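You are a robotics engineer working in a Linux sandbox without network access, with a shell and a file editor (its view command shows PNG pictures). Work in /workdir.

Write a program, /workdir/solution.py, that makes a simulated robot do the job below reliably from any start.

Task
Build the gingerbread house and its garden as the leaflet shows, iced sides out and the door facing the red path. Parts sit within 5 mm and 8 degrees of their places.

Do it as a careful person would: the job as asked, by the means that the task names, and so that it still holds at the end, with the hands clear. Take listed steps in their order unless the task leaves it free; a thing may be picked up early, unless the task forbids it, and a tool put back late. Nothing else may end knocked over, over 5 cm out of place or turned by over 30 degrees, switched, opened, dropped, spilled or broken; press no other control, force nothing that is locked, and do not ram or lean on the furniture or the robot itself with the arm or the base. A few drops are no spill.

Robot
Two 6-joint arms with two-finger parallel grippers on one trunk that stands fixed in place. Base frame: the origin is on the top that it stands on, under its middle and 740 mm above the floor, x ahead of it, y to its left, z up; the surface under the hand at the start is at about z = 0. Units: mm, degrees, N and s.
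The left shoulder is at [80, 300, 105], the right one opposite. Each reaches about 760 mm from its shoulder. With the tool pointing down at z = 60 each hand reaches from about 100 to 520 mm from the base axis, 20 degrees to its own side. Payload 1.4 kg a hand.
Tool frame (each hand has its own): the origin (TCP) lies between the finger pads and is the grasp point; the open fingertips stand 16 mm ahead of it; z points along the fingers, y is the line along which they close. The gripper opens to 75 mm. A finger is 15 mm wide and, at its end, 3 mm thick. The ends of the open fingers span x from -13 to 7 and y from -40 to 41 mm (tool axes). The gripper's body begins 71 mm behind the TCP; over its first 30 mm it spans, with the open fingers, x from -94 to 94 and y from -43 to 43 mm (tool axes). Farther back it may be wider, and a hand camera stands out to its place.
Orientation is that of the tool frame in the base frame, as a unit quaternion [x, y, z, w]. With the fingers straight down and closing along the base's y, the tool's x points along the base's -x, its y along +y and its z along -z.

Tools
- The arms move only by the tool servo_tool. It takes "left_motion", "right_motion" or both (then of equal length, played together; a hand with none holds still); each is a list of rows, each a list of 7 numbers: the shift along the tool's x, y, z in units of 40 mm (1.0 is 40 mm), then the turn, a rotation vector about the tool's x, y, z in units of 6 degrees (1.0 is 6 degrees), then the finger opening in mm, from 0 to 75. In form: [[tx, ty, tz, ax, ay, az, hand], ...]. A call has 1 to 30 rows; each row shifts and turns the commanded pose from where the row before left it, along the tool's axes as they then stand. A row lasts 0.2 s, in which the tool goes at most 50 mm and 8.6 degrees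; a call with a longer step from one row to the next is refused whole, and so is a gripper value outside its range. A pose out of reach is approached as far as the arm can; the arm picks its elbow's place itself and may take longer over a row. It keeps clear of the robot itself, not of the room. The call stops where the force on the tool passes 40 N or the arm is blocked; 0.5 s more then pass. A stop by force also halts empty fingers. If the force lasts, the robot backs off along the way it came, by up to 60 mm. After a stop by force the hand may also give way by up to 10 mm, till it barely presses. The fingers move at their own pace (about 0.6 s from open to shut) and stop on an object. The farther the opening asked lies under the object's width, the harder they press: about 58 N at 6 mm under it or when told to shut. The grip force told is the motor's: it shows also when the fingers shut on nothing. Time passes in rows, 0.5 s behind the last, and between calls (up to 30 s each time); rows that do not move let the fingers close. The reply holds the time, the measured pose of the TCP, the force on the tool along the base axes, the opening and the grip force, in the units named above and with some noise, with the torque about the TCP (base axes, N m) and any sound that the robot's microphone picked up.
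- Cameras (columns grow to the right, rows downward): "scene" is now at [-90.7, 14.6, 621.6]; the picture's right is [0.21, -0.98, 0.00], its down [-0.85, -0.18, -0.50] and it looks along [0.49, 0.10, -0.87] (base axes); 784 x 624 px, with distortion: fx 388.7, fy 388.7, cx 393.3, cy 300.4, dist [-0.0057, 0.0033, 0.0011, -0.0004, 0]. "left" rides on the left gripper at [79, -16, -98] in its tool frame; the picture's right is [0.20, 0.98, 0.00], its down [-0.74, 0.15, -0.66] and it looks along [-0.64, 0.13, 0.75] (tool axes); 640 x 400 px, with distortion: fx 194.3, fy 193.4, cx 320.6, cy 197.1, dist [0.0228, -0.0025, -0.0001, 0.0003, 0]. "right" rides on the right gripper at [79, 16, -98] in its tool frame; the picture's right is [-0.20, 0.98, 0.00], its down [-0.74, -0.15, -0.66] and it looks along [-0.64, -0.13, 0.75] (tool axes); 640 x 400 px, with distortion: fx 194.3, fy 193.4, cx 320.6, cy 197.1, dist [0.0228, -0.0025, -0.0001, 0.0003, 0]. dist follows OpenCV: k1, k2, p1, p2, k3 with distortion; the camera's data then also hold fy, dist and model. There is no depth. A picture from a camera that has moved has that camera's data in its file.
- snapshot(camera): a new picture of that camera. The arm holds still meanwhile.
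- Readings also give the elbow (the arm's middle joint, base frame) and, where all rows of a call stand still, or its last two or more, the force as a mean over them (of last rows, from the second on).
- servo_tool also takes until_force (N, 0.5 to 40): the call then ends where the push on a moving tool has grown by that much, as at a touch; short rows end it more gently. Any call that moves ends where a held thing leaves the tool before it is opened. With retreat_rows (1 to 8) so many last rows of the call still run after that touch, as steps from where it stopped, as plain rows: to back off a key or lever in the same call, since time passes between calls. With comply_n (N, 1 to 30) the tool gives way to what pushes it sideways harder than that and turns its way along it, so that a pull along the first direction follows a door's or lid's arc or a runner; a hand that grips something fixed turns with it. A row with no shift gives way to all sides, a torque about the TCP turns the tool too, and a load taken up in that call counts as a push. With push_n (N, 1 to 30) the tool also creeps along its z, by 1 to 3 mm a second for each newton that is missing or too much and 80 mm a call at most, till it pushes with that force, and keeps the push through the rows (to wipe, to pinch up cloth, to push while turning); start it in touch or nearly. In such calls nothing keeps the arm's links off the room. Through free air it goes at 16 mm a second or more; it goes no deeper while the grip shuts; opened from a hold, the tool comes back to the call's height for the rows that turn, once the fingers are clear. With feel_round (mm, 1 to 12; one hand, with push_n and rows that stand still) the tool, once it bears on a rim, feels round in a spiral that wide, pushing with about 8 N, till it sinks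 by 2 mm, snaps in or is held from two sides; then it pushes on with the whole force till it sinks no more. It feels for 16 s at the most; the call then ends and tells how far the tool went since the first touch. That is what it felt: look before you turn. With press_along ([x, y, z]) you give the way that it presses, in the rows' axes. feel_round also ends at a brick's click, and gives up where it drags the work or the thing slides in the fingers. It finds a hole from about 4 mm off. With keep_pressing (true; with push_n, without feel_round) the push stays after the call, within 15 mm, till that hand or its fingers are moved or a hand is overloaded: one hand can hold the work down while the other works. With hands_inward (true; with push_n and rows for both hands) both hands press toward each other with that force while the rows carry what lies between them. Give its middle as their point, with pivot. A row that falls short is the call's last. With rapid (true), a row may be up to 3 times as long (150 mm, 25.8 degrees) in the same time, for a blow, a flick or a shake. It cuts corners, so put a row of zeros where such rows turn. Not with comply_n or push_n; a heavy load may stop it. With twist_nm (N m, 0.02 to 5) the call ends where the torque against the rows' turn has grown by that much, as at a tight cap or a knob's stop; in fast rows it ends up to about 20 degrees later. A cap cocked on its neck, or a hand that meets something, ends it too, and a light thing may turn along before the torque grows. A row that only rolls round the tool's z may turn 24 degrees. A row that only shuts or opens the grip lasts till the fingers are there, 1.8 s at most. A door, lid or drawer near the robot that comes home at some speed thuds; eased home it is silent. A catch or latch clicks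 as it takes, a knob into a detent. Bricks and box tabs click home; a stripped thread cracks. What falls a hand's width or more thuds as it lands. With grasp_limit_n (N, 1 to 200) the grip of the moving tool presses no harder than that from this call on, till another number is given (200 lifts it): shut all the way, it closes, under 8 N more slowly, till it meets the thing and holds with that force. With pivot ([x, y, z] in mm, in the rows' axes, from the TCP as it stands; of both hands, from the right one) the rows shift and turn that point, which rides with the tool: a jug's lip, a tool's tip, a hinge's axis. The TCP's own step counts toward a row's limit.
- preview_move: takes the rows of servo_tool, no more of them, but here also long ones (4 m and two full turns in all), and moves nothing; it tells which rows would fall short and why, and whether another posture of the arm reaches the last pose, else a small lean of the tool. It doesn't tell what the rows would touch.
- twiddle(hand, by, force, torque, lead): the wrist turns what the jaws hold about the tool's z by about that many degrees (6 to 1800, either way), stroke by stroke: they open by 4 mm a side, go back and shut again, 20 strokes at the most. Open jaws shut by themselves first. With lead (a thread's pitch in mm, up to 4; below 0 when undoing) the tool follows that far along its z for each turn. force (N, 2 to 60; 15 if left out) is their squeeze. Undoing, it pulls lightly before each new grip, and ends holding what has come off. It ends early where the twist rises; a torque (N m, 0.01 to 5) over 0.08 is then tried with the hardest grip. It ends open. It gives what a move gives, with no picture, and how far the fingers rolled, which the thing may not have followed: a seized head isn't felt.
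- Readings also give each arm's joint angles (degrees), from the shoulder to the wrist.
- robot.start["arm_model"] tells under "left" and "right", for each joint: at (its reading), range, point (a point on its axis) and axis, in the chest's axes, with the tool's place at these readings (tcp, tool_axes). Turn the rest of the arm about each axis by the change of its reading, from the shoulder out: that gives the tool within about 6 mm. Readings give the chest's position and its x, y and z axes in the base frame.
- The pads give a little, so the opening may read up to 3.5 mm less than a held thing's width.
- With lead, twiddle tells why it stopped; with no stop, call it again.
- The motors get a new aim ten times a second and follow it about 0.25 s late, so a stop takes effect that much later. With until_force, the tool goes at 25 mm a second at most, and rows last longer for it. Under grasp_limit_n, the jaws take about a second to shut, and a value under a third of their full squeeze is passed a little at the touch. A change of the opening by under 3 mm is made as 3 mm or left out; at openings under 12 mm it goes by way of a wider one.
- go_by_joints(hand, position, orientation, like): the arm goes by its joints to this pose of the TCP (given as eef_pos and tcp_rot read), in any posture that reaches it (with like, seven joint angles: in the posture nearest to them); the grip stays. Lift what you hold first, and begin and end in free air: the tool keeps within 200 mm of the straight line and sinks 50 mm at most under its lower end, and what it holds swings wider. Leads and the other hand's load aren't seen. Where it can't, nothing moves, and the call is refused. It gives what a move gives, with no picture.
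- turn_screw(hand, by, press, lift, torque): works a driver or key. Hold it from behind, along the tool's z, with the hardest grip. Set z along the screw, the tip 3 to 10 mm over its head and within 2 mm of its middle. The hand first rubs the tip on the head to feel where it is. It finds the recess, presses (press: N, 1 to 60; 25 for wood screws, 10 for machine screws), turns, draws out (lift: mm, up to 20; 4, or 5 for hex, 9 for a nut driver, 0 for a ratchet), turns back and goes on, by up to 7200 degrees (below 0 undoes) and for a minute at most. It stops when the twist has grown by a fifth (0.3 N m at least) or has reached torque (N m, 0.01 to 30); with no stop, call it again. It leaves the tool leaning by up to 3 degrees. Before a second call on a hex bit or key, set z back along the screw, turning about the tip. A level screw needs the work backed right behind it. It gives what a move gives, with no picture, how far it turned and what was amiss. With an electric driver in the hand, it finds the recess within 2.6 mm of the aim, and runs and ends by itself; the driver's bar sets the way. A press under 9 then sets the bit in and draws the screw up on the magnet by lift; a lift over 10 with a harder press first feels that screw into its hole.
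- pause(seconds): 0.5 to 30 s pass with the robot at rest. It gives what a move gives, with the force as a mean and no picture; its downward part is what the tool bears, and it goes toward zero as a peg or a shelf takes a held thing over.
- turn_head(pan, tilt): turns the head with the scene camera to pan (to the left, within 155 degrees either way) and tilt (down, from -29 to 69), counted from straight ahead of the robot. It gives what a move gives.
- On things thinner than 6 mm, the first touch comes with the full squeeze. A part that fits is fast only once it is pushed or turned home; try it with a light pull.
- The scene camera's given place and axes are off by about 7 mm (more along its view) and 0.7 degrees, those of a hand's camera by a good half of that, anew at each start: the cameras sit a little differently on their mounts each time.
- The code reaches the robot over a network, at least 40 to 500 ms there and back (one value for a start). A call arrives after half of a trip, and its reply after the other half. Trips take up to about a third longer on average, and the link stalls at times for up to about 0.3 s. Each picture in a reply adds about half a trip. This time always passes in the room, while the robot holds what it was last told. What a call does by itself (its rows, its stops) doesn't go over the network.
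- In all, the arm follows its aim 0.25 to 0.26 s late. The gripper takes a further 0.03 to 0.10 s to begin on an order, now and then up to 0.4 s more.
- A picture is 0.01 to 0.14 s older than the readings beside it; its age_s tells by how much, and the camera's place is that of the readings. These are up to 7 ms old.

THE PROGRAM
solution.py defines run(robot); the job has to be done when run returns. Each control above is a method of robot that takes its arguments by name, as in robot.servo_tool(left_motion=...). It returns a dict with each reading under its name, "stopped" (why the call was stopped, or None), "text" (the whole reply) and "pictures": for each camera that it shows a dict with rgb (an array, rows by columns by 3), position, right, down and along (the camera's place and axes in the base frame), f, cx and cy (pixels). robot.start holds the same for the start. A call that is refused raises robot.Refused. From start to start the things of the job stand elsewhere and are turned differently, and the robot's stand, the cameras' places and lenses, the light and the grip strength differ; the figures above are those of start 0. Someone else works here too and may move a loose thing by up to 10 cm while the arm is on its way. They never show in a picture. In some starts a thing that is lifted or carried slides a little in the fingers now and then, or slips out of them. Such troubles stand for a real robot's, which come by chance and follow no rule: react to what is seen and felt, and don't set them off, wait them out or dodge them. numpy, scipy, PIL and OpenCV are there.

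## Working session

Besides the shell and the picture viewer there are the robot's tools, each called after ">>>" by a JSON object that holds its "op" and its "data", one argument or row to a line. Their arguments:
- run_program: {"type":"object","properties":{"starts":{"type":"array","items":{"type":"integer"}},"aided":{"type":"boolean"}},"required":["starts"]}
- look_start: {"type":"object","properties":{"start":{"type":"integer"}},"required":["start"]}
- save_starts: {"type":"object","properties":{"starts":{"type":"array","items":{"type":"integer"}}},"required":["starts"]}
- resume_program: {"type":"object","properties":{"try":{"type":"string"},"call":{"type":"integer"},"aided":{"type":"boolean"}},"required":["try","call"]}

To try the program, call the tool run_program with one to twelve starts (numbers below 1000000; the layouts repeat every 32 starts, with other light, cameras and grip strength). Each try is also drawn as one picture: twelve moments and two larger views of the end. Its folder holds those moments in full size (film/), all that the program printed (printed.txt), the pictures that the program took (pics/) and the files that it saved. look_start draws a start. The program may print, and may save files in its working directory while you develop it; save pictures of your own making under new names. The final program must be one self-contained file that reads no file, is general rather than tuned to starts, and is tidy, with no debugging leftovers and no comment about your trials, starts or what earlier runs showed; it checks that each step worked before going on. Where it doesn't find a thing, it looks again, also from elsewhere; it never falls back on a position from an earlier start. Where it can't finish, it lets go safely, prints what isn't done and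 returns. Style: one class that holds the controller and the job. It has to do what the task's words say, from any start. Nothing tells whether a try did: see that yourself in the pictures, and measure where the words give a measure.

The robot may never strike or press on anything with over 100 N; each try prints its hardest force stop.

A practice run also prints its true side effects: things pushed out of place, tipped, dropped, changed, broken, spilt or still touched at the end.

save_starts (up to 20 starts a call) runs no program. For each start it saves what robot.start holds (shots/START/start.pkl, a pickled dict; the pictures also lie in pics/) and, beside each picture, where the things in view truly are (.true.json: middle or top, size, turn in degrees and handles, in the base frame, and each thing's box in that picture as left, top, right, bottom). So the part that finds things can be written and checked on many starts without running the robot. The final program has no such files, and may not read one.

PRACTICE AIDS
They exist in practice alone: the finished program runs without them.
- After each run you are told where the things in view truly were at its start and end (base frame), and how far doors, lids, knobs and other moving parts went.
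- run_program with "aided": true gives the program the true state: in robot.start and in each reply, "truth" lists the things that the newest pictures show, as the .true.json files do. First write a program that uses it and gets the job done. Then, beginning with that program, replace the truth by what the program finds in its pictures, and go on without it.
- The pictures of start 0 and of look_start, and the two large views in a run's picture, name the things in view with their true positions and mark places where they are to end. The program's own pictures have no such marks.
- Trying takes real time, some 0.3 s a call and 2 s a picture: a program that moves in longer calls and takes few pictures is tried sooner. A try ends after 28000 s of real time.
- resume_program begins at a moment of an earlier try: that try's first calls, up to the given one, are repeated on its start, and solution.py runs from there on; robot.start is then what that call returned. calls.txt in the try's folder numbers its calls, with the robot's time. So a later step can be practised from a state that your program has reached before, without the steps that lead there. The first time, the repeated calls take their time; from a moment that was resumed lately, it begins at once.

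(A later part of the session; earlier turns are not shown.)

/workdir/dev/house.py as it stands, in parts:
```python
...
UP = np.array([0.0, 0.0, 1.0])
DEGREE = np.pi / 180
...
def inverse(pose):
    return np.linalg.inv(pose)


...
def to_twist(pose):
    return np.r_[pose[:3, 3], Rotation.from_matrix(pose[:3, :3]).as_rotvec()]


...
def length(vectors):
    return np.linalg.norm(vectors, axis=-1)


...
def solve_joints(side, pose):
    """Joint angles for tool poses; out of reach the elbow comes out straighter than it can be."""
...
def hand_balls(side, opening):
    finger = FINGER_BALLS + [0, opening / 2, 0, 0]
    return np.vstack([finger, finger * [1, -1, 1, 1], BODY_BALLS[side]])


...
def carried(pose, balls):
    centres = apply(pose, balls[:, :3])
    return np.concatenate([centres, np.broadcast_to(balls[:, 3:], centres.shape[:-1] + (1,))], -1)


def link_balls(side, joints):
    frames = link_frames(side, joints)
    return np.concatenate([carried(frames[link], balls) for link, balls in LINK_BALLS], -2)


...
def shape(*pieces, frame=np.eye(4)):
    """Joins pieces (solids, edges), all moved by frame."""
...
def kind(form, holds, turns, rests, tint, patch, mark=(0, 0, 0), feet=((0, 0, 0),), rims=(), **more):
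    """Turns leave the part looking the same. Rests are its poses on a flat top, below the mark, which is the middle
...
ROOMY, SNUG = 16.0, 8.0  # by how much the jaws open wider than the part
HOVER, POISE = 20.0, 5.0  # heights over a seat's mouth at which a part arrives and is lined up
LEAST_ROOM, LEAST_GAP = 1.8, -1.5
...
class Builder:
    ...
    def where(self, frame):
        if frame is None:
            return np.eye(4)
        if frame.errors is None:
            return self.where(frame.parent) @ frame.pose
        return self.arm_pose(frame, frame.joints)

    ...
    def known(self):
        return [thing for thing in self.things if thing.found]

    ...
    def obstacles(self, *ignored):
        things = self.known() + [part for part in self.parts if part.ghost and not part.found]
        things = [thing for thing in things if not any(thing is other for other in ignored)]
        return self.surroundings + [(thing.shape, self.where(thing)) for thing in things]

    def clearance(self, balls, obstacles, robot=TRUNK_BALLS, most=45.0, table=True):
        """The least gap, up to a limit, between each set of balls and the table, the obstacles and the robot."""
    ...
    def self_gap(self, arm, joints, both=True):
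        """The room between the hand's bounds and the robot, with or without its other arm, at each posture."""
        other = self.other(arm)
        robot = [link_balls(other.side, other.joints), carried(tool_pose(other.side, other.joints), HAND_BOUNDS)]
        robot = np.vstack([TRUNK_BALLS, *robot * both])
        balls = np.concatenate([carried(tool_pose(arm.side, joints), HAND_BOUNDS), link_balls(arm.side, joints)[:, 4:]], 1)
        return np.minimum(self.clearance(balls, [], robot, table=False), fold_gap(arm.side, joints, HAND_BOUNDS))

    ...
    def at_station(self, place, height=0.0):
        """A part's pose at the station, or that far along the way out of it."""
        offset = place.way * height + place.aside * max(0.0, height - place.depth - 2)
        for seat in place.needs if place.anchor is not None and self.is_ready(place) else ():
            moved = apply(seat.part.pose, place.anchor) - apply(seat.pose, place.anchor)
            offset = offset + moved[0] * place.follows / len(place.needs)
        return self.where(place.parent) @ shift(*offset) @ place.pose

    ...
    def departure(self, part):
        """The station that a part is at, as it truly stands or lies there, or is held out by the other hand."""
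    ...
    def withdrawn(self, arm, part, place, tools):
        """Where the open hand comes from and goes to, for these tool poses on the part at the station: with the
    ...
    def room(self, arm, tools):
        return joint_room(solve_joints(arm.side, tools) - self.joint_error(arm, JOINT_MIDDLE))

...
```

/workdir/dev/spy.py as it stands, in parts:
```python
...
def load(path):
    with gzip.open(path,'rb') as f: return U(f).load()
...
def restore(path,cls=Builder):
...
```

View /tmp/v.png

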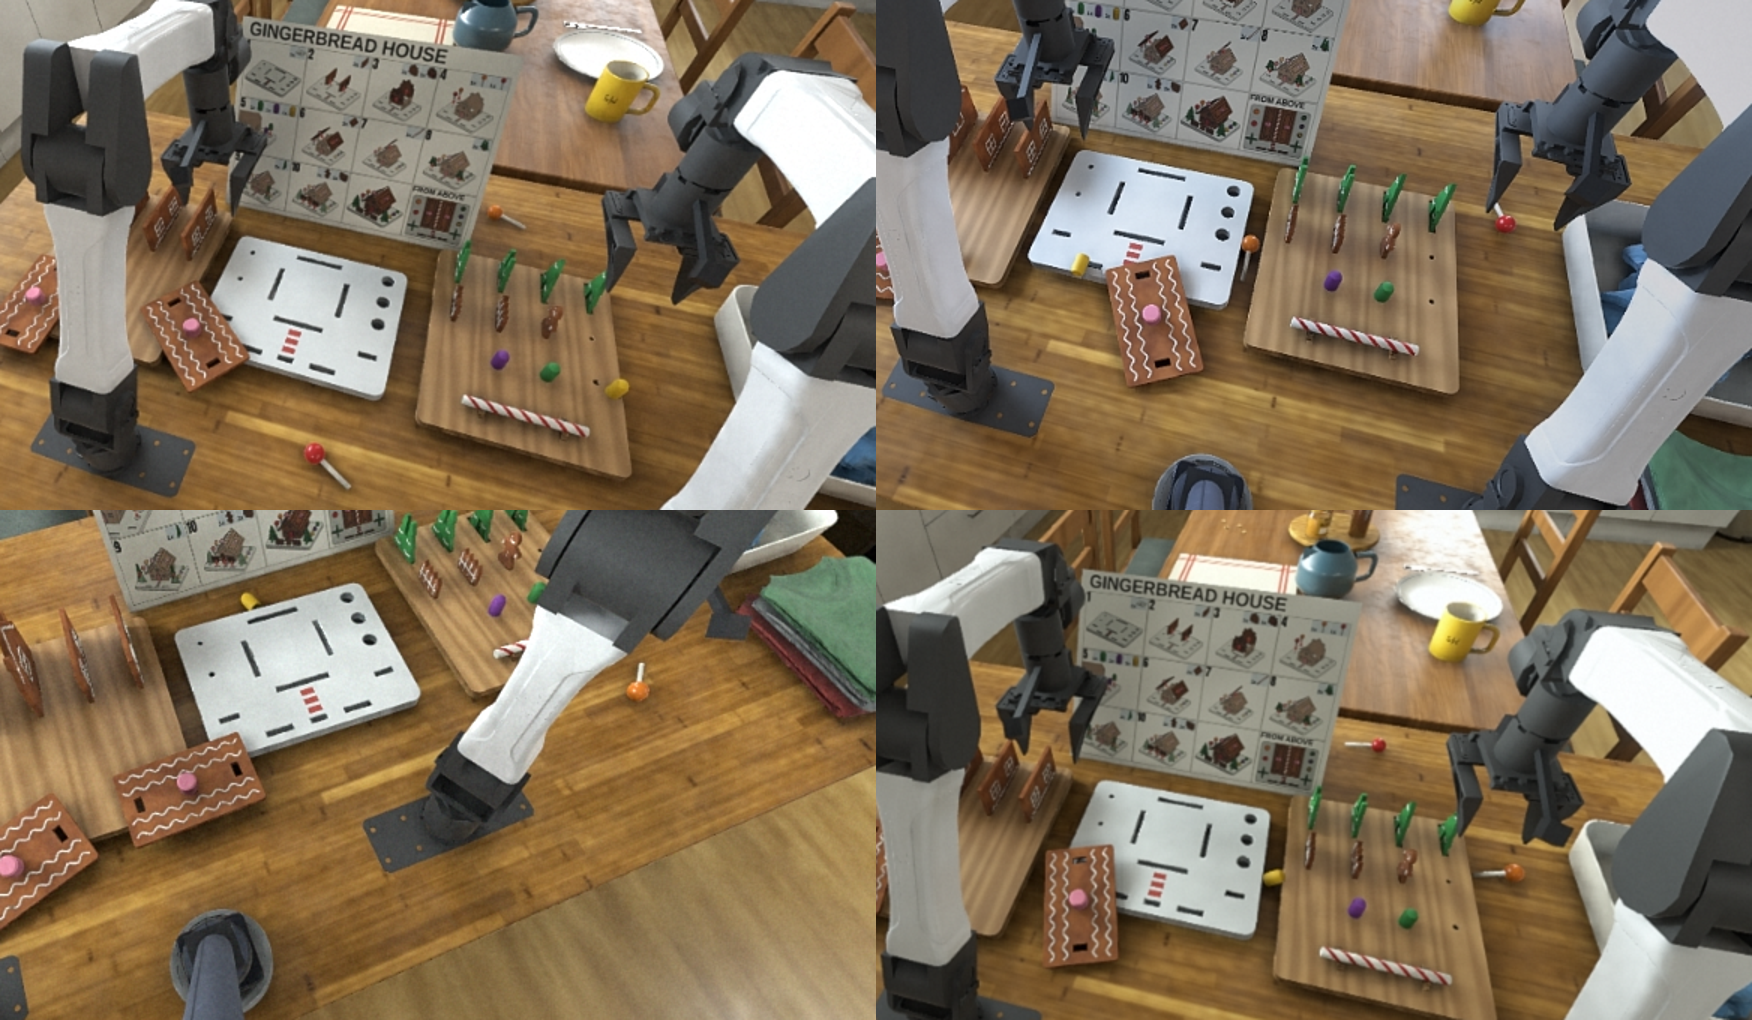

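>>> {"op": "run_program", "data": {
  "starts": [18,21,22],
  "aided": true
}}

```text
start 18: the program ran to its end; ended at 1626 s after 762 calls; force stops 0; side effects: none; picture: runs/033_start18/film.png
truly, at the start (base frame, mm): snow board middle [320.0, 124.0, 9.0], turned -91.0 degrees; front gable middle [411.0, 512.0, 68.0], turned -1.0 degrees; side wall middle [409.0, 386.0, 40.0], turned -1.0 degrees; roof panel middle [231.0, 262.0, 31.0], turned 140.0 degrees; lower tree half middle [457.0, -89.0, 39.0], turned 0.0 degrees; upper tree half middle [457.0, -217.0, 45.0], turned 0.0 degrees; garden fence middle [381.0, -89.0, 27.0], turned 0.0 degrees; back gable middle [410.0, 450.0, 68.0], turned -1.0 degrees; side wall middle [408.0, 322.0, 40.0], turned -1.0 degrees; roof panel middle [217.0, 504.0, 29.0], turned -90.0 degrees; lower tree half middle [457.0, -153.0, 39.0], turned 0.0 degrees; upper tree half middle [457.0, -281.0, 45.0], turned 0.0 degrees; garden fence middle [381.0, -153.0, 27.0], turned 0.0 degrees; gingerbread man middle [381.0, -217.0, 37.0], turned 0.0 degrees; candy stick middle [235.0, -185.0, 26.0], turned -90.0 degrees; red lollipop middle [111.0, 36.0, 8.0], turned 150.0 degrees
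truly, at the end (base frame, mm): snow board middle [320.0, 124.0, 9.0], turned -91.0 degrees; front gable middle [287.0, 125.0, 70.0], turned -91.0 degrees; side wall middle [348.0, 175.0, 42.0], turned 178.0 degrees; roof panel middle [348.0, 81.0, 108.0], turned -91.0 degrees; lower tree half middle [270.0, 231.0, 41.0], turned -91.0 degrees; upper tree half middle [267.0, 19.0, 59.0], turned -1.0 degrees; garden fence middle [381.0, -89.0, 27.0], turned 0.0 degrees; back gable middle [407.0, 122.0, 70.0], turned 89.0 degrees; side wall middle [347.0, 72.0, 42.0], turned -1.0 degrees; roof panel middle [348.0, 167.0, 108.0], turned -91.0 degrees; lower tree half middle [267.0, 19.0, 41.0], turned 89.0 degrees; upper tree half middle [457.0, -281.0, 45.0], turned 0.0 degrees; garden fence middle [381.0, -153.0, 27.0], turned 0.0 degrees; gingerbread man middle [381.0, -217.0, 37.0], turned 0.0 degrees; candy stick middle [347.0, 124.0, 140.0], turned -1.0 degrees; red lollipop middle [341.0, 232.0, 40.0], turned -10.0 degrees
LOG /workdir/logs/31185643_13061
Giving up: 
Giving up: 
Not in place: left upper tree half, right upper tree half, left fence, right fence, gingerbread man
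EMPTY ['left upper tree half', 'right upper tree half', 'left fence', 'right fence', 'gingerbread man'] real 1827

start 21: the program ran to its end; ended at 779 s after 368 calls; force stops 0; side effects: none; picture: runs/033_start21/film.png
truly, at the start (base frame, mm): snow board middle [345.0, 160.0, 9.0], turned -90.0 degrees; front gable middle [423.0, 546.0, 68.0], turned 2.0 degrees; side wall middle [427.0, 420.0, 40.0], turned 2.0 degrees; roof panel middle [199.0, 109.0, 25.0], turned -63.0 degrees; lower tree half middle [457.0, -39.0, 39.0], turned 0.0 degrees; upper tree half middle [457.0, -167.0, 45.0], turned 0.0 degrees; garden fence middle [381.0, -39.0, 27.0], turned 0.0 degrees; back gable middle [425.0, 484.0, 68.0], turned 2.0 degrees; side wall middle [428.0, 356.0, 40.0], turned 2.0 degrees; roof panel middle [184.0, 469.0, 27.0], turned -173.0 degrees; lower tree half middle [457.0, -103.0, 39.0], turned 0.0 degrees; upper tree half middle [457.0, -231.0, 45.0], turned 0.0 degrees; garden fence middle [381.0, -103.0, 27.0], turned 0.0 degrees; gingerbread man middle [381.0, -167.0, 37.0], turned 0.0 degrees; candy stick middle [235.0, -135.0, 26.0], turned -90.0 degrees; red lollipop middle [494.0, -329.0, 8.0], turned -82.0 degrees
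truly, at the end (base frame, mm): snow board middle [345.0, 160.0, 9.0], turned -90.0 degrees; front gable middle [312.0, 160.0, 70.0], turned -90.0 degrees; side wall middle [373.0, 212.0, 42.0], turned 180.0 degrees; roof panel middle [147.0, 83.0, 13.0], turned 17.0 degrees; lower tree half middle [457.0, -39.0, 39.0], turned 0.0 degrees; upper tree half middle [457.0, -167.0, 45.0], turned 0.0 degrees; garden fence middle [381.0, -39.0, 27.0], turned 0.0 degrees; back gable middle [432.0, 161.0, 70.0], turned 90.0 degrees; side wall middle [374.0, 109.0, 42.0], turned 0.0 degrees; roof panel middle [184.0, 470.0, 27.0], turned -173.0 degrees; lower tree half middle [457.0, -103.0, 39.0], turned 0.0 degrees; upper tree half middle [457.0, -231.0, 45.0], turned 0.0 degrees; garden fence middle [381.0, -103.0, 27.0], turned 0.0 degrees; gingerbread man middle [381.0, -167.0, 37.0], turned 0.0 degrees; candy stick middle [235.0, -135.0, 26.0], turned -90.0 degrees; red lollipop middle [494.0, -329.0, 8.0], turned -82.0 degrees
LOG /workdir/logs/31185645_13077
Giving up: 
Not in place: orange lollipop, red lollipop, green gumdrop, purple gumdrop, yellow gumdrop, left roof panel, right roof panel, candy stick, left lower tree half, right lower tree half, left upper tree half, right upper tree half, left fence, right fence, gingerbread man
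EMPTY ['orange lollipop', 'red lollipop', 'green gumdrop', 'purple gumdrop', 'yellow gumdrop', 'left roof panel', 'right roof panel', 'candy stick', 'left lower tree half', 'right lower tree half', 'left upper tree half', 'right upper tree half', 'left fence', 'right fence', 'gingerbread man'] real 878

start 22: the program ran to its end; ended at 800 s after 422 calls; force stops 0; side effects: none; picture: runs/033_start22/film.png
truly, at the start (base frame, mm): snow board middle [325.0, -210.0, 9.0], turned -92.0 degrees; front gable middle [422.0, 177.0, 68.0], turned -2.0 degrees; side wall middle [418.0, 50.0, 40.0], turned -2.0 degrees; roof panel middle [201.0, -27.0, 29.0], turned -179.0 degrees; lower tree half middle [457.0, -439.0, 39.0], turned 0.0 degrees; upper tree half middle [457.0, -567.0, 45.0], turned 0.0 degrees; garden fence middle [381.0, -439.0, 27.0], turned 0.0 degrees; back gable middle [420.0, 114.0, 68.0], turned -2.0 degrees; side wall middle [416.0, -14.0, 40.0], turned -2.0 degrees; roof panel middle [179.0, 181.0, 27.0], turned -162.0 degrees; lower tree half middle [457.0, -503.0, 39.0], turned 0.0 degrees; upper tree half middle [457.0, -631.0, 45.0], turned 0.0 degrees; garden fence middle [381.0, -503.0, 27.0], turned 0.0 degrees; gingerbread man middle [381.0, -567.0, 37.0], turned 0.0 degrees; candy stick middle [235.0, -535.0, 26.0], turned -90.0 degrees; red lollipop middle [636.0, -496.0, 8.0], turned 44.0 degrees
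truly, at the end (base frame, mm): snow board middle [325.0, -210.0, 9.0], turned -92.0 degrees; front gable middle [292.0, -210.0, 70.0], turned -91.0 degrees; side wall middle [355.0, -159.0, 42.0], turned 178.0 degrees; roof panel middle [117.0, -96.0, 13.0], turned 115.0 degrees; lower tree half middle [457.0, -439.0, 39.0], turned 0.0 degrees; upper tree half middle [457.0, -567.0, 45.0], turned 0.0 degrees; garden fence middle [381.0, -439.0, 27.0], turned 0.0 degrees; back gable middle [413.0, -213.0, 70.0], turned 88.0 degrees; side wall middle [352.0, -263.0, 42.0], turned -1.0 degrees; roof panel middle [179.0, 181.0, 27.0], turned -162.0 degrees; lower tree half middle [457.0, -503.0, 39.0], turned 0.0 degrees; upper tree half middle [457.0, -631.0, 45.0], turned 0.0 degrees; garden fence middle [381.0, -503.0, 27.0], turned 0.0 degrees; gingerbread man middle [381.0, -567.0, 37.0], turned 0.0 degrees; candy stick middle [235.0, -535.0, 26.0], turned -90.0 degrees; red lollipop middle [636.0, -496.0, 8.0], turned 44.0 degrees
LOG /workdir/logs/31185644_13069
Giving up: 
Not in place: red lollipop, green gumdrop, purple gumdrop, yellow gumdrop, left roof panel, right roof panel, candy stick, left lower tree half, right lower tree half, left upper tree half, right upper tree half, left fence, right fence, gingerbread man
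EMPTY ['red lollipop', 'green gumdrop', 'purple gumdrop', 'yellow gumdrop', 'left roof panel', 'right roof panel', 'candy stick', 'left lower tree half', 'right lower tree half', 'left upper tree half', 'right upper tree half', 'left fence', 'right fence', 'gingerbread man'] real 855
```

```bash
cd /workdir; for k in 13061 13077 13069; do d=$(ls -d logs/*_$k); echo == $k; grep -E 'TROUBLE|TURNED|gone|HEMMED|lollipop' $d/log.txt | grep -vE ' see |height|release' | cut -c1-120; ls $d/m*; done; cat dev/why.py
```

```text
== 13061
   9 found red lollipop scene [107.   21.7   9.6]
   9 found orange lollipop scene [ 587.2 -186.7   14.1]
82 t157 TROUBLE no way to take the roof to its place
140 t282 HEMMED right 16
141 t282 HEMMED right 18
142 t282 HEMMED right 37
273 t559 MOVE orange lollipop [ 581.7 -177.9    5.7]
   278 found orange lollipop right [ 582.9 -174.4    6.5]
284 t579 plan orange lollipop right cost 56.1 spare 8 15.6s
309 t654 PUT orange lollipop > table [-0.  -0.7 -0.7  0.3  2.3 -0.1]
310 t654 MOVE orange lollipop [256.5 -93.9  25.5]
   313 found orange lollipop right [260.1 -92.4  22.7]
319 t669 plan orange lollipop right cost 21.9 spare 8 17.3s
356 t756 PUT orange lollipop > orange lollipop [ 0.6 -1.1 -1.   0.9  0.7 -1.2]
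357 t756 MOVE red lollipop [93.8 30.7  6.1]
   363 found red lollipop left [92.9 28.4  5.7]
369 t782 plan red lollipop left cost 23.3 spare 16 8.9s
407 t872 PUT red lollipop > red lollipop [ 0.4 -0.6 -0.2  0.9 -0.4  0.1]
667 t1412 TURNED
logs/31185643_13061/m0073.gz
logs/31185643_13061/m0083.gz
logs/31185643_13061/m0111.gz
logs/31185643_13061/m0164.gz
logs/31185643_13061/m0188.gz
logs/31185643_13061/m0215.gz
logs/31185643_13061/m0244.gz
logs/31185643_13061/m0273.gz
logs/31185643_13061/m0310.gz
logs/31185643_13061/m0357.gz
logs/31185643_13061/m0420.gz
logs/31185643_13061/m0448.gz
logs/31185643_13061/m0476.gz
logs/31185643_13061/m0511.gz
logs/31185643_13061/m0559.gz
logs/31185643_13061/m0610.gz
logs/31185643_13061/m0637.gz
logs/31185643_13061/m0707.gz
logs/31185643_13061/m0736.gz
== 13077
   9 found red lollipop scene [ 488.7 -314.1   12.4]
   9 found orange lollipop scene [320.2  20.9   9.8]
131 t245 HEMMED right -25
132 t245 HEMMED right -25
133 t245 HEMMED right -25
133 t245 TROUBLE the right arm would meet the robot
349 t697 MOVE orange lollipop [322.6   9.6  11.4]
   352 found orange lollipop left [326.7   4.5   5. ]
358 t715 TROUBLE no way to take the orange lollipop to its place
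359 t715 MOVE orange lollipop [324.2   7.4   8.8]
362 t734 TROUBLE no way to take the orange lollipop to its place
363 t734 MOVE orange lollipop [324.2   7.7   9. ]
366 t757 TROUBLE no way to take the orange lollipop to its place
logs/31185645_13077/m0085.gz
logs/31185645_13077/m0119.gz
logs/31185645_13077/m0134.gz
logs/31185645_13077/m0162.gz
logs/31185645_13077/m0191.gz
logs/31185645_13077/m0220.gz
logs/31185645_13077/m0262.gz
logs/31185645_13077/m0291.gz
logs/31185645_13077/m0320.gz
logs/31185645_13077/m0349.gz
logs/31185645_13077/m0359.gz
logs/31185645_13077/m0363.gz
== 13069
   9 found orange lollipop scene [ 116.7 -591.7    8.9]
   105 found red lollipop left [ 14.8 571.3  12. ]
279 t532 MOVE orange lollipop [ 127.7 -591.2   11.7]
   284 found orange lollipop right [ 126.3 -634.7    6.3]
290 t551 plan orange lollipop right cost 16.5 spare 16 0.5s
327 t623 PUT orange lollipop > orange lollipop [-0.5 -0.4 -1.   0.3 -0.6 -0.4]
328 t623 MOVE red lollipop [ 15.3 571.2  10.9]
336 t637 TROUBLE the red lollipop is not where it was seen
   345 found red lollipop scene [ 646.9 -489.3   10.1]
347 t650 gone red lollipop [ 646.9 -489.3   10.1]
   356 found red lollipop right [ 635.9 -498.2    5.5]
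358 t663 MOVE red lollipop [ 635.9 -498.2    5.5]
   361 found red lollipop right [ 636.8 -498.4    5.5]
367 t673 TROUBLE no way to take the red lollipop to its place
368 t673 MOVE red lollipop [ 635.3 -498.3    8.9]
371 t699 TROUBLE no way to take the red lollipop to its place
372 t699 gone red lollipop [ 635.3 -497.9    8.9]
   383 found red lollipop right [ 635.5 -498.1    6.6]
385 t736 gone red lollipop [ 635.5 -498.1    6.6]
   396 found red lollipop right [ 636.3 -498.2    5.3]
398 t752 gone red lollipop [ 636.3 -498.2    5.3]
   409 found red lollipop right [ 634.9 -498.3    7.7]
411 t768 MOVE red lollipop [ 634.9 -498.3    7.7]
   414 found red lollipop right [ 636.6 -499.5    6.3]
420 t777 TROUBLE no way to take the red lollipop to its place
logs/31185644_13069/m0107.gz
logs/31185644_13069/m0140.gz
logs/31185644_13069/m0169.gz
logs/31185644_13069/m0195.gz
logs/31185644_13069/m0217.gz
logs/31185644_13069/m0249.gz
logs/31185644_13069/m0279.gz
logs/31185644_13069/m0328.gz
logs/31185644_13069/m0358.gz
logs/31185644_13069/m0368.gz
logs/31185644_13069/m0411.gz
from t7 import *
import collections
def why(b,part,place,label):
    for arm in b.arms.values():
        holds=part.kind.grasps; H=part.kind.turns[:,None]@np.array([g.pose for g in holds]); T=b.at_station(place)@H
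        u=(T[...,2,2]<-.3)&(np.abs(T[...,2,1])<(.8 if place.depth else .35)); u[u]=b.room(arm,T[u])>LEAST_ROOM
        W=np.broadcast_to([g.width for g in holds],u.shape)[u]; T=T[u]
        if not len(T): print('   ',label,arm.name,'unreachable'); continue
        St=np.array([T,b.at_station(place,place.depth+HOVER)@H[u],b.withdrawn(arm,part,place,T)]); ok=b.room(arm,St).min(0)>LEAST_ROOM
        names=['leaflet','basket','cloths']+[t.name for t in b.known() if t is not part and not any(t is a.held for a in b.arms.values())]; obs=b.obstacles(part); res=[]
        for k in np.flatnonzero(ok)[::max(1,ok.sum()//150)]:
            hand=hand_balls(arm.side,min(W[k]+SNUG,75)); hand[:,3]+=.03*length(hand[:,:3]-16*UP); J=solve_joints(arm.side,St[:,k]); B=np.concatenate([carried(St[:,k],hand),link_balls(arm.side,J)[:,7:]],1)
            g={n+str(i):b.clearance(B,[o],np.zeros((0,4)),8.,False).min() for i,(n,o) in enumerate(zip(names,obs))}; g['table']=(B[...,2]-B[...,3]).min(); g['self']=(b.self_gap(arm,J,False).min()+8)/3
            m=min(g,key=g.get); res.append((g[m],m,np.degrees(np.arccos(-T[k,2,2]*.9999)),W[k]))
        res.sort(reverse=True); print('   ',label,arm.name,len(T),ok.sum(),' '.join('%.1f:%s(t%.0f w%.0f)'%r for r in res[:3]))
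class Stop(Exception): pass
def ns(s,part,e):
    if 'no way' in str(e): s.bad=part; raise Stop()
    part.setbacks+=1; part.berth+=7*isinstance(e,Hemmed)
Sim.note_setback=ns
for s in map(int,sys.argv[1:]):
    b=make(s)
    for seat in b.seats:
        try: b.fill(seat)
        except Stop:
            p=b.bad; print(s,seat.name,b.middle(p).round(),b.where(p)[:3,2].round(1),'board',b.where(b.board)[:2,3].round(),round(to_twist(b.where(b.board))[5]/DEGREE),getattr(p.station,'name',''))
            why(b,p,b.departure(p),'from')
            if 'lolli' not in p.name: why(b,p,seat,'to')
            sys.stdout.flush(); b.reset(p,b.board,seat.pose,IN_SLOT); seat.part=p; p.station=seat
```

```bash
cd /workdir; sed -n '/^# -* the robot/,$p' src/1_geometry.py; grep -n "hand_balls" -A32 src/2_shapes.py | head -90; grep -n "SURROUNDINGS\|leaflet\|lollipop\|BALL\b" src/2_shapes.py; grep -n "def within_reach" -A4 src/*.py
```

```text
193:BALL, LOLLIPOP_TIP, GUMDROP_HALF = 12.5, 55.5, 14.5
229:def lollipop_shape(colour):
231:    return shape(lathe(arc(0, 0, BALL, -90, 90, 13).clip([0, -99]), colour), lathe([(3.1, -LOLLIPOP_TIP), (3.1, -BALL)], "grey"))
266:    "leaflet": shape(prism([(0, 0), (300, 0), (300, 275), (158, 275)], -226, 226, "white", step=30), frame=UPRIGHT),
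271:    **{colour + " lollipop": lollipop_shape(colour) for colour in LOLLIPOP_HOLES},
284:SURROUNDINGS = {"leaflet": shift(168, 295, -TRAY_TOP), "basket": shift(40, -398, -TRAY_TOP),
src/1_geometry.py:149:def within_reach(points):
src/1_geometry.py-150-    return (points[..., 0] > -30) & (points[..., 0] < 740) & (np.abs(points[..., 1]) < 900)
src/1_geometry.py-151-
src/1_geometry.py-152-
src/1_geometry.py-153-def joint_twists(side, joints):
```

```bash
cd /workdir; sed -n '78,252p' src/1_geometry.py; sed -n '186,293p' src/2_shapes.py
```

```text
def turned(covariance, pose):
    """A twist's covariance in the axes of a frame that has this pose."""
    mapping = adjoint(inverse(pose))
    return mapping @ covariance @ mapping.T


def mismatch(a, b):
    """Distance and angle between two poses."""
    twist = to_twist(inverse(a) @ b)
    return length(twist[:3]), length(twist[3:]) / DEGREE


def aligned(vector):
    """The least rotation that takes z to the vector."""
    axis = np.cross(UP, vector)
    angle = np.arctan2(length(axis), vector[2])
    return from_twist(np.r_[0, 0, 0, unit(axis + [1e-9, 0, 0]) * angle])


# ---------------------------------------------------------------- the arms

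SIDES = {"left": 1, "right": -1}
UPPER_ARM, FOREARM, ELBOW_BEND, WRIST, TOOL_OFFSET, TOOL_LENGTH = 264.0, 252.3, 13.77, 74.0, 44.06, 166.3
JOINT_LOW = np.array([-148.0, -88, 2, -88, -88, -118])
JOINT_HIGH = np.array([148.0, 118, 155, 88, 88, 118])
JOINT_REACH = np.array([7.5, 8, 6.5, 4.5, 3.5, 2.2])  # about how far a degree moves the hand
JOINT_AXES = (2, 1, 1, 1, 0, 2)
CAMERA_MOUNTS = {"left": from_twist(np.r_[78.0, -16.7, -98.1, np.radians([-34.35, -27.97, 74.73])]),
                 "right": from_twist(np.r_[78.0, 16.7, -98.1, np.radians([-29.47, -36.26, 96.87])])}
POINT_DOWN = spin("y", 180)


def link_frames(side, joints):
    """The frames of the six links and of the tool."""
    pan, shoulder, elbow, pitch, yaw, roll = np.moveaxis(joints, -1, 0)
    steps = (shift(60, 300 * side, 105) @ spin("z", pan), shift(20, 0, 0) @ spin("y", shoulder),
             shift(0, 0, UPPER_ARM) @ spin("y", elbow - ELBOW_BEND),
             shift(0, 0, FOREARM) @ spin("y", pitch + ELBOW_BEND),
             shift(0, 0, WRIST) @ spin("x", yaw), spin("z", roll), shift(TOOL_OFFSET, 0, TOOL_LENGTH))
    return list(itertools.accumulate(steps, np.matmul))


def tool_pose(side, joints):
    return link_frames(side, joints)[-1]


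def solve_joints(side, pose):
    """Joint angles for tool poses; out of reach the elbow comes out straighter than it can be."""
    wrist = pose[..., :3, :] @ [-TOOL_OFFSET, 0, -TOOL_LENGTH, 1] - [60, 300 * side, 105]
    pan = np.degrees(np.arctan2(wrist[..., 1], wrist[..., 0]))
    hand = spin("z", -pan) @ pose
    lean = np.degrees(np.arctan2(hand[..., 0, 2], hand[..., 2, 2])) % 360
    yaw = -np.degrees(np.arcsin(np.clip(hand[..., 1, 2], -1, 1)))
    roll = np.degrees(np.arctan2(hand[..., 1, 0], hand[..., 1, 1]))
    out = length(wrist[..., :2]) - 20 - WRIST * np.sin(lean * DEGREE)
    up = wrist[..., 2] - WRIST * np.cos(lean * DEGREE)
    cosine = (out ** 2 + up ** 2 - UPPER_ARM ** 2 - FOREARM ** 2) / (2 * UPPER_ARM * FOREARM)
    bend = np.arccos(np.clip(cosine, -1, 1))
    shoulder = np.degrees(np.arctan2(out, up) - np.arctan2(FOREARM * np.sin(bend), UPPER_ARM + FOREARM * np.cos(bend)))
    elbow = np.degrees(bend) + ELBOW_BEND
    return np.stack([pan, shoulder, elbow, lean - shoulder - elbow, yaw, roll], -1)


def joint_room(joints, bend=12):
    """Degrees to the nearest joint limit, counting an elbow with no more than that bend as one."""
    room = np.minimum(joints - JOINT_LOW, JOINT_HIGH - joints).min(-1)
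    return np.minimum(room, joints[..., 2] - ELBOW_BEND - bend)


def within_reach(points):
    return (points[..., 0] > -30) & (points[..., 0] < 740) & (np.abs(points[..., 1]) < 900)


def joint_twists(side, joints):
    """The twist of the tool in the base frame for one degree of each joint (6 x 6)."""
    frames = link_frames(side, joints)
    axes = np.array([frame[:3, k] for frame, k in zip(frames, JOINT_AXES)]) * DEGREE
    return np.c_[np.cross([frame[:3, 3] for frame in frames[:6]], axes), axes].T


def gravity_torques(side, joints):
    frames = link_frames(side, joints)
    masses = ((1, 1.5, (0, 0, 132)), (2, 1.0, (0, 0, 126)), (3, 0.45, (0, 0, 37)), (4, 0.4, (0, 0, 0)),
              (5, 0.7, (9, 0, 71)))
    torques = np.zeros(6)
    for link, mass, centre in masses:
        for j in range(link + 1):
            lever = (frames[link] @ np.r_[centre, 1])[:3] - frames[j][:3, 3]
            torques[j] -= 0.00981 * mass * np.cross(lever, UP) @ frames[j][:3, JOINT_AXES[j]]
    return torques


def read_joints(hand, reply):
    """Joint angles from a reply, refined by the more finely given tool position."""
    side, given = SIDES[hand], reply[hand + "_joint angles"]
    joints = np.array([-side * given[0], given[1], given[3], given[4], -side * (given[5] - 90), -side * given[6]])
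    position = tool_pose(side, joints)[:3, 3]
    slope = (adjoint(shift(*-position)) @ joint_twists(side, joints))[:3]
    return joints + slope.T @ np.linalg.solve(slope @ slope.T + 4 * np.eye(3), reply[hand + "_eef_pos"] - position)


# Cross-sections of a finger: z, rear x, inner and outer distance from the pad's plane. Its front lies at x = 6.8.
FINGER = np.array([[16, -4.6, 0, 2.5], [4, -15.9, 0, 4.85], [-10.5, -29.9, 1, 7.4], [-30, -47.3, 2.3, 15.4],
                   [-48, -81, 5.6, 23.3], [-66, -94, 5.6, 24.8]])
FINGER_FRONT = 6.8


def finger_balls():
    """Balls (x, y from the pad's plane, z, radius) that fill one finger."""
    balls = []
    for z in (14.7, 11, 6.5, 1, -5.5, -13, -22, -33, -46, -58):
        rear, outer = (np.interp(-z, -FINGER[:, 0], FINGER[:, k]) for k in (1, 3))
        radius = outer / 2
        count = int((FINGER_FRONT - rear - 2 * radius) / max(1.2 * radius, 4.5)) + 2
        balls += [(x, radius, z, radius) for x in np.linspace(rear + radius, FINGER_FRONT - radius, count)]
    return np.array(balls)


def body_balls(side):
    """Balls (x, y, z, radius) that fill the gripper's housing, its motor and its camera."""
    balls = [(x, y, -78, 7) for x in np.linspace(-87, 4, 9) for y in np.linspace(-36, 36, 7)]
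    balls += [(x, y, -65, 7) for x in np.linspace(-87, 4, 9) for y in (-29, 29)]
    balls += [(3, y, -65, 7) for y in np.linspace(-20, 20, 5)]
    balls += [(x, y, -94, 12) for x in (-80, -4) for y in (-24, -8, 8, 24)]
    balls += [(-TOOL_OFFSET, 0, z, 34) for z in (-105, -125, -145, -166)]
    balls += [(x, -16 * side, -114, 14) for x in (5, 25, 45, 65)]
    balls += [(86, -16 * side + y, -107, 19) for y in (-6, 6)]
    return np.array(balls, float)


FINGER_BALLS = finger_balls()
BODY_BALLS = {side: body_balls(side) for side in (1, -1)}
LINK_BALLS = ((1, np.array([[0.0, 0, z, 42] for z in np.linspace(40, 230, 6)] + [[0, 0, UPPER_ARM, 55]])),
              (2, np.array([[x, 0.0, z, 42] for x, z in zip(np.linspace(-45, -5, 6), np.linspace(40, 215, 6))])),
              (3, np.array([[0.0, 0, z, 44] for z in (0, 37, 74)])))
# The room that the robot keeps for a hand when it guards against meeting itself.
HAND_BOUNDS = np.array([[x, s * y, z, radius] for s in (1, -1) for x, y, z, radius in
                        ((-5, 28, 5, 26), (0, 42, -50, 30), (-72, 40, -64, 36), (-44, 0, -125, 42), (82, 10, -112, 26))], float)
POLE_BALLS = np.array([[-0.25 * z, 0, z, 34] for z in range(0, 330, 40)] + [[0, 0, z, 52] for z in (-8, 140, 180)])
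BASE_BALLS = np.array([[x, 300 * side + y, -6.0, 12] for side in (1, -1) for x in (35, 55, 75, 88)
                       for y in range(-90, 91, 15)] + [[60, 300 * side, z, 54] for side in (1, -1) for z in (35, 90)])
TRUNK_BALLS = np.vstack([POLE_BALLS, BASE_BALLS])


def hand_balls(side, opening):
    finger = FINGER_BALLS + [0, opening / 2, 0, 0]
    return np.vstack([finger, finger * [1, -1, 1, 1], BODY_BALLS[side]])


def specks(points):
    """The points as balls of no size."""
    return np.concatenate([points, np.zeros(points.shape[:-1] + (1,))], -1)


def carried(pose, balls):
    centres = apply(pose, balls[:, :3])
    return np.concatenate([centres, np.broadcast_to(balls[:, 3:], centres.shape[:-1] + (1,))], -1)


def link_balls(side, joints):
    frames = link_frames(side, joints)
    return np.concatenate([carried(frames[link], balls) for link, balls in LINK_BALLS], -2)


def fold_gap(side, joints, balls):
    """The least gap between the arm's two long links and these balls, which ride on the tool."""
    frames, gaps = link_frames(side, joints), []
    for link, reach, radius, near in ((1, UPPER_ARM, 40, balls), (2, FOREARM, 56, balls[balls[:, 2] > -120])):
        centres = apply(inverse(frames[link]) @ frames[-1], near[:, :3])
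        gaps.append((length(centres - np.clip(centres, 0, reach) * UP) - radius - near[:, 3]).min(-1))
    return np.minimum(*gaps)


TAB, PEG = 11.0, 11.0
BOARD_TOP, TRAY_TOP = 18.0, 16.0
RIDGE, PEG_FROM_RIDGE = 115.0, 47.0
GABLE_X, WALL_X, WALL_Y, FRONT_X = (88.9, -30.0), 29.45, 51.7, -88.9
TREE_X, TREE_Y, FENCE_Y = -50.7, 106.5, 52.4
LOLLIPOP_HOLES = {"orange": (76.5, 108.0), "red": (21.7, 108.1)}
GUMDROP_HOLES = {"green": (84.0, -110.1), "purple": (44.1, -110.1), "yellow": (4.2, -110.1)}
BALL, LOLLIPOP_TIP, GUMDROP_HALF = 12.5, 55.5, 14.5


def board_shape():
    slots = [box(x, 0, 7.6, 72) for x in GABLE_X] + [box(FRONT_X, 0, 7.6, 22)]
    for s in (1, -1):
        slots += [box(WALL_X, s * WALL_Y, 62, 7.6), box(TREE_X, s * TREE_Y, 7.6, 26), box(FRONT_X, s * FENCE_Y, 7.6, 36)]
    slots += [arc(x, y, 3.6, 0, 330, 12) for x, y in LOLLIPOP_HOLES.values()]
    slots += [arc(x, y, 9.5) for x, y in GUMDROP_HOLES.values()]
    solids, edges = prism(box(0, 0, 211, 275, 15), -BOARD_TOP, 0, "white", slots, bevel=1.0, step=2.5)
    rim = np.maximum(np.abs(edges["point"][:, 0]) - 100, np.abs(edges["point"][:, 1]) - 130) > 0
    edges["kind"][rim], edges["step"][rim] = OUTLINE, 0.8
    stripes = [trace(box(x, 0, 9, 18), 3) for x in (-46, -60, -74)]
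    path = np.concatenate([edge_samples(p, t, UP, UP, MARK, "red", 3, n) for p, t, n in stripes])
    return shape((solids, edges), ([], path))


def gable_shape(windows, door):
    peg = [(8.3, 0), (8.3, 7), (6, PEG), (-6, PEG), (-8.3, 7), (-8.3, 0)]
    peg = [(0.7071 * (PEG_FROM_RIDGE + a + b), RIDGE - 0.7071 * (PEG_FROM_RIDGE + a - b)) for a, b in peg]
    half = [(35, -TAB), (35, 0), (55, 0), (55, RIDGE - 55), *peg, (0, RIDGE)]
    eaves = [(x - 9.3 * k, z + 9.3 * k) for k in range(5) for x, z in ((46.3, 59.0), (41.6, 59.8))] + [(0, 105)]
    lines = [line for spot in windows for line in window(*spot)] + [mirrored(eaves)]
    if door:
        lines.append([(15.5, 3), *arc(0, 28.3, 15.5, 0, 180, 7), (-15.5, 3)])
    return plate(half, "ginger", lines, both_sides=False)


def roof_shape():
    """Lies in the x-y plane with its long side along y, and its knob's foot at the origin."""
    y = np.linspace(-72, 72, 61)
    waves = [np.c_[s * (x + 2.9 * np.cos(y * 2 * np.pi / 19.3)), y] for x in (18.8, 36) for s in (1, -1)]
    return shape(prism(box(0, 0, 94, 158, 5), -6, 0, "ginger", [box(0, s * 59.5, 18, 9) for s in (1, -1)], step=3),
                 lathe([(0, -1), (11, -1), (11, 17.5), (10.2, 18.6), (0, 18.6)], "pink"), icing(waves, 0.3))


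def lollipop_shape(colour):
    """Stands along z, with the middle of its ball at the origin."""
    return shape(lathe(arc(0, 0, BALL, -90, 90, 13).clip([0, -99]), colour), lathe([(3.1, -LOLLIPOP_TIP), (3.1, -BALL)], "grey"))


def gumdrop_shape(colour):
    return shape(lathe([(0, -14.5), (8, -14.5), (9, -13.5), (9, 5.2), (8.5, 9.3), (7, 12.6), (4.7, 14.1), (0, 14.5)], colour))


def pair(line):
    return [line, np.multiply(line, (-1, 1))]


def boughs(*spots):
    return [[(x - 4.5, z + 1.3), (x, z - 1.3), (x + 4.5, z + 1.3)] for x, z in spots]


SHAPES = {
    "board": board_shape(),
    "tray": shape(prism(box(0, 0, 300, 256, 10), -TRAY_TOP, 0, "wood", step=8)),
    "wall": plate([(30, -TAB), (30, 0), (55.5, 0), (55.5, 59)], "ginger",
                  window(25.2, 28.9, 23) + window(-25.2, 28.9, 23) + [[(5.3 * k, 8.2 - 3.4 * (k % 2)) for k in range(-9, 10)]],
                  both_sides=False),
    "back gable": gable_shape([(0, 38.6, 32.8)], door=False),
    "front gable": gable_shape([(0, 71, 17.4), (34.3, 30.8, 17.4), (-34.3, 30.8, 17.4)], door=True),
    "lower tree": plate([(12, -TAB), (12, 0), (28, 0), (28, 5), (19, 21.6), (22.3, 21.6), (13.3, 42), (16.3, 42),
                         (11, 58.3), (5.7, 58.3), (4.1, 54.5), (4.1, 30)], "green",
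                        boughs((12, 26.8), (-12, 26.8)) + pair([(22, 8.7), (12.3, 6.7), (6.5, 9.7)])),
    "upper tree": plate([(4.1, 30.8), (4.1, 3), (6, 0), (28, 0), (28, 6), (18.6, 22.3), (22.3, 22.3), (13.3, 42.7),
                         (16.5, 42.7), (7.8, 62.3), (10.3, 62.3), (0, 82)], "green",
                        boughs((12, 27), (-12, 27), (0, 66))),
    "fence": plate([(17, -TAB), (17, 0), (24, 0), (24, 26), (18, 34.3), (12, 26.5), (6, 34.3), (0, 26.5)], "ginger",
                   [[(x, 4), (x, 28.5)] for x in (-18, -6, 6, 18)] + [[(-22, 14), (22, 14)]]),
    "man": plate([(10, -TAB), (10, 0), (15.5, 0), (16, 5), (9.3, 19), (9.3, 24), (17.5, 23.5), (20, 28), (17, 33.5),
                  *arc(0, 44.5, 9.2, -50, 90, 8).clip([0, 0])], "ginger",
                 pair([(16, 24.5), (16, 31)]) + pair([(0, 39.6), (2.2, 39.8), (4.4, 42)])),
    "roof": roof_shape(),
    "leaflet": shape(prism([(0, 0), (300, 0), (300, 275), (158, 275)], -226, 226, "white", step=30), frame=UPRIGHT),
    "basket": shape(*(prism(box(0, 0, x, y, 20), low, high, "white", step=30)
                      for x, y, low, high in ((274, 238, 0, 25), (286, 250, 25, 62), (200, 170, 62, 100)))),
    "cloths": shape(prism(box(0, 0, 240, 230), 0, 55, "white", step=30)),
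    "candy stick": shape(lathe([(0, -75), (4.5, -75), (6, -73), (6, 73), (4.5, 75), (0, 75)], "pink")),
    **{colour + " lollipop": lollipop_shape(colour) for colour in LOLLIPOP_HOLES},
    **{colour + " gumdrop": gumdrop_shape(colour) for colour in GUMDROP_HOLES},
}

# What each tray holds, in the tray's frame.
STOCK = {
    "rack": [(form, shift(85, y, 0)) for form, y in (("front gable", 96), ("back gable", 32), ("wall", -32), ("wall", -96))],
    "tray": [("lower tree", shift(112, 96, 0)), ("lower tree", shift(112, 32, 0)), ("upper tree", shift(112, -32, -12)),
             ("upper tree", shift(112, -96, -12)), ("fence", shift(36, 96, 0)), ("fence", shift(36, 32, 0)),
             ("man", shift(36, -32, 0)), ("purple gumdrop", shift(-40, 32, 14.5)), ("green gumdrop", shift(-40, -32, 14.5)),
             ("candy stick", shift(-110, 0, 10) @ UPRIGHT)],
}
# What stands around the work, in the frame of the garden's tray.
SURROUNDINGS = {"leaflet": shift(168, 295, -TRAY_TOP), "basket": shift(40, -398, -TRAY_TOP),
                "cloths": shift(-255, -415, -TRAY_TOP)}


def group(members):
    """One shape from several (shape, pose)."""
    moved = [shape((form.solids, form.edges), frame=pose) for form, pose in members]
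    return shape(*((form.solids, form.edges) for form in moved))
```

```bash
cd /workdir/dev; cat > why2.py <<'EOF'
# why2.py logid statefile name : what blocks the grasps of a loose part
from spy import *
import glob,collections
def why(b,part,top=4,holds=None,spare=SNUG):
    place=b.departure(part); holds=holds or part.kind.grasps
    for arm in b.arms.values():
        H=part.kind.turns[:,None]@np.array([g.pose for g in holds]); T=b.at_station(place)@H
        u=(T[...,2,2]<-.3)&(np.abs(T[...,2,1])<.42); u[u]=b.room(arm,T[u])>LEAST_ROOM
        W=np.broadcast_to([g.width for g in holds],u.shape)[u]; T=T[u]
        if not len(T): print('   ',arm.name,'unreachable'); continue
        St=np.array([T,b.at_station(place,place.depth+HOVER)@H[u],b.withdrawn(arm,part,place,T)]); ok=b.room(arm,St).min(0)>LEAST_ROOM
        St=St[:,ok]; n=St.shape[1]
        if not n: print('   ',arm.name,'no room'); continue
        names=['leaflet','basket','cloths']+[t.name for t in b.known() if t is not part]; obs=b.obstacles(part)
        hand=hand_balls(arm.side,W[0]+spare); hand[:,3]+=.03*length(hand[:,:3]-16*UP); J=solve_joints(arm.side,St)
        B=np.concatenate([carried(St,hand),link_balls(arm.side,J)[...,7:,:]],-2)
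        G={nm+str(i):b.clearance(B,[o],np.zeros((0,4)),8.,False).min(0) for i,(nm,o) in enumerate(zip(names,obs))}
        G['table']=(B[...,2]-B[...,3]).min((0,2)); G['self']=(b.self_gap(arm,J.reshape(-1,6),False).reshape(3,-1).min(0)+2)/3
        G['itself']=b.clearance(B[0],[(part.shape,b.at_station(place))],np.zeros((0,4)),8.,False)
        K=list(G); M=np.array([G[k] for k in K]); m=M.min(0)
        print('   ',arm.name,len(T),n)
        for k in np.argsort(-m)[:top]: print('      ',' '.join('%s %.1f'%(K[i],M[i,k]) for i in np.argsort(M[:,k])[:3]),'| z',St[0,k,:3,2].round(1),'y',St[0,k,:3,1].round(1),'J',J[0,k].round())
if __name__=='__main__':
    d=sorted(glob.glob('/workdir/logs/*%s*'%sys.argv[1]))[-1]; b=restore(d+'/'+sys.argv[2]+'.gz'); p=[p for p in b.parts if sys.argv[3] in p.name][0]
    W=b.where(p); TR=inverse(b.where(b.trays['tray'])); print(p.name,W[:3,3],W[:3,2],'in tray',(TR@W)[:3,3],'tray',b.where(b.trays['tray'])[:3,3],to_twist(b.where(b.trays['tray']))[5]/DEGREE); why(b,p)
EOF
python why2.py 13061 m0273 orange; ls ../logs/*13061/s028*;  python why2.py 13077 m0363 orange; python why2.py 13069 m0368 "red lol"; python - <<'EOF'
import json,glob
for s in (0,2,5,16,18,21,22):
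    for f in sorted(glob.glob(f'/workdir/shots/{s}/pics/*.true.json')):
        t=json.load(open(f)); t=t['things'] if isinstance(t,dict) else t
        for x in t:
            if 'leaf' in x['name'] or 'instr' in x['name']: print(s,x)
EOF
```

```text
orange lollipop [ 589.8 -158.4    5.9] [0.4 0.9 0. ] in tray [265.2  42.2  -9.5] tray [ 324.  -196.4   15.8] -0.9110624397662446
    left 31 28
       leaflet0 -43.1 table -27.5 itself 1.6 | z [ 0.6 -0.6 -0.5] y [0.8 0.6 0.3] J [-42.  67.  45.  12.   0.  21.]
       leaflet0 -44.3 table -17.4 itself 3.3 | z [ 0.5 -0.6 -0.6] y [0.9 0.3 0.4] J [-41.  69.  37.  20.   8.  35.]
       leaflet0 -46.9 table -19.5 itself 3.2 | z [ 0.5 -0.6 -0.6] y [0.9 0.3 0.4] J [-41.  71.  34.  22.   8.  35.]
       leaflet0 -51.6 table -42.3 itself 1.1 | z [ 0.5 -0.7 -0.5] y [0.8 0.5 0.2] J [-39.  63.  55.  -0.  12.  16.]
    right 137 128
       table -7.0 leaflet0 -6.4 itself 3.2 | z [ 0.2  0.6 -0.8] y [-0.7  0.7  0.2] J [  7.  56.  51.  51. -32. -29.]
       table -7.4 leaflet0 -3.3 itself 1.9 | z [ 0.4 -0.  -0.9] y [0.9 0.3 0.4] J [13. 44. 72. 40.  6. 82.]
       leaflet0 -9.1 table -6.0 upper tree12 0.5 | z [ 0.4  0.4 -0.8] y [-0.4  0.9  0.2] J [ 10.  50.  62.  41. -18.  -9.]
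       table -9.8 leaflet0 -8.3 itself 3.3 | z [ 0.2  0.6 -0.8] y [-0.7  0.7  0.2] J [  7.  56.  51.  51. -32. -29.]
../logs/31185643_13061/s0281.gz
../logs/31185643_13061/s0284.gz
../logs/31185643_13061/s0288.gz
orange lollipop [345.    7.2  12.2] [ 1.  -0.   0.2] in tray [  0.3 144.7  -3.7] tray [ 341.5 -137.5   15.9] -1.2842408083143229
    left 373 358
       tray5 -4.9 board3 -3.9 fence14 -2.7 | z [-0.1  0.1 -1. ] y [ 0.8 -0.5 -0.2] J [-50.  45.  65.  78.   3.  71.]
       board3 -5.4 tray5 -4.8 itself 3.2 | z [ 0.2  0.3 -1. ] y [-0.6  0.8  0.1] J [-47.  38.  76.  71. -17. -88.]
       board3 -5.4 tray5 -4.8 table 2.4 | z [ 0.3  0.4 -0.9] y [-0.6  0.8  0.1] J [-51.  39.  76.  72. -26. -92.]
       board3 -5.5 tray5 -0.9 itself 1.6 | z [-0.1 -0.2 -1. ] y [ 0.8 -0.6 -0. ] J [-46.  33.  83.  62.  13.  79.]
    right 409 390
       board3 -3.4 tray5 -2.8 itself 1.6 | z [-0.1  0.4 -0.9] y [-0.8 -0.6 -0.1] J [ 43.  26.  96.  47. -23. -81.]
       fence15 -3.4 table -2.8 fence14 -1.5 | z [-0.5  0.6 -0.7] y [-0.9 -0.3  0.4] J [ 33.  43.  75.  67. -46. -67.]
       board3 -3.9 tray5 -1.3 fence15 1.2 | z [-0.4  0.4 -0.9] y [-0.9 -0.5  0.2] J [ 40.  40.  75.  68. -31. -78.]
       board3 -3.9 table -1.6 itself 2.6 | z [-0.4  0.3 -0.9] y [-0.9 -0.3  0.4] J [ 40.  52.  56.  83. -29. -65.]
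red lollipop [ 650.8 -512.2   12. ] [ 0.7 -0.7  0.2] in tray [309.9  26.1  -4. ] tray [ 340.7 -537.1   16.1] -0.21075898492417935
    left unreachable
    right 50 44
       tray5 -2.1 table -1.2 itself 3.2 | z [ 0.7  0.1 -0.7] y [-0.   1.   0.1] J [-25.  58.  52.  27. -21. -14.]
       tray5 -2.3 table 1.2 itself 3.2 | z [ 0.7  0.1 -0.7] y [-0.   1.   0.1] J [-25.  57.  53.  27. -21. -14.]
       tray5 -2.4 table -1.9 itself 3.2 | z [ 0.7  0.2 -0.7] y [-0.1  1.   0.3] J [-28.  66.  36.  40. -34. -13.]
       table -3.6 leaflet0 -2.6 itself 3.3 | z [ 0.7  0.1 -0.7] y [0.2 0.9 0.4] J [-27.  65.  39.  38. -26.   6.]
```

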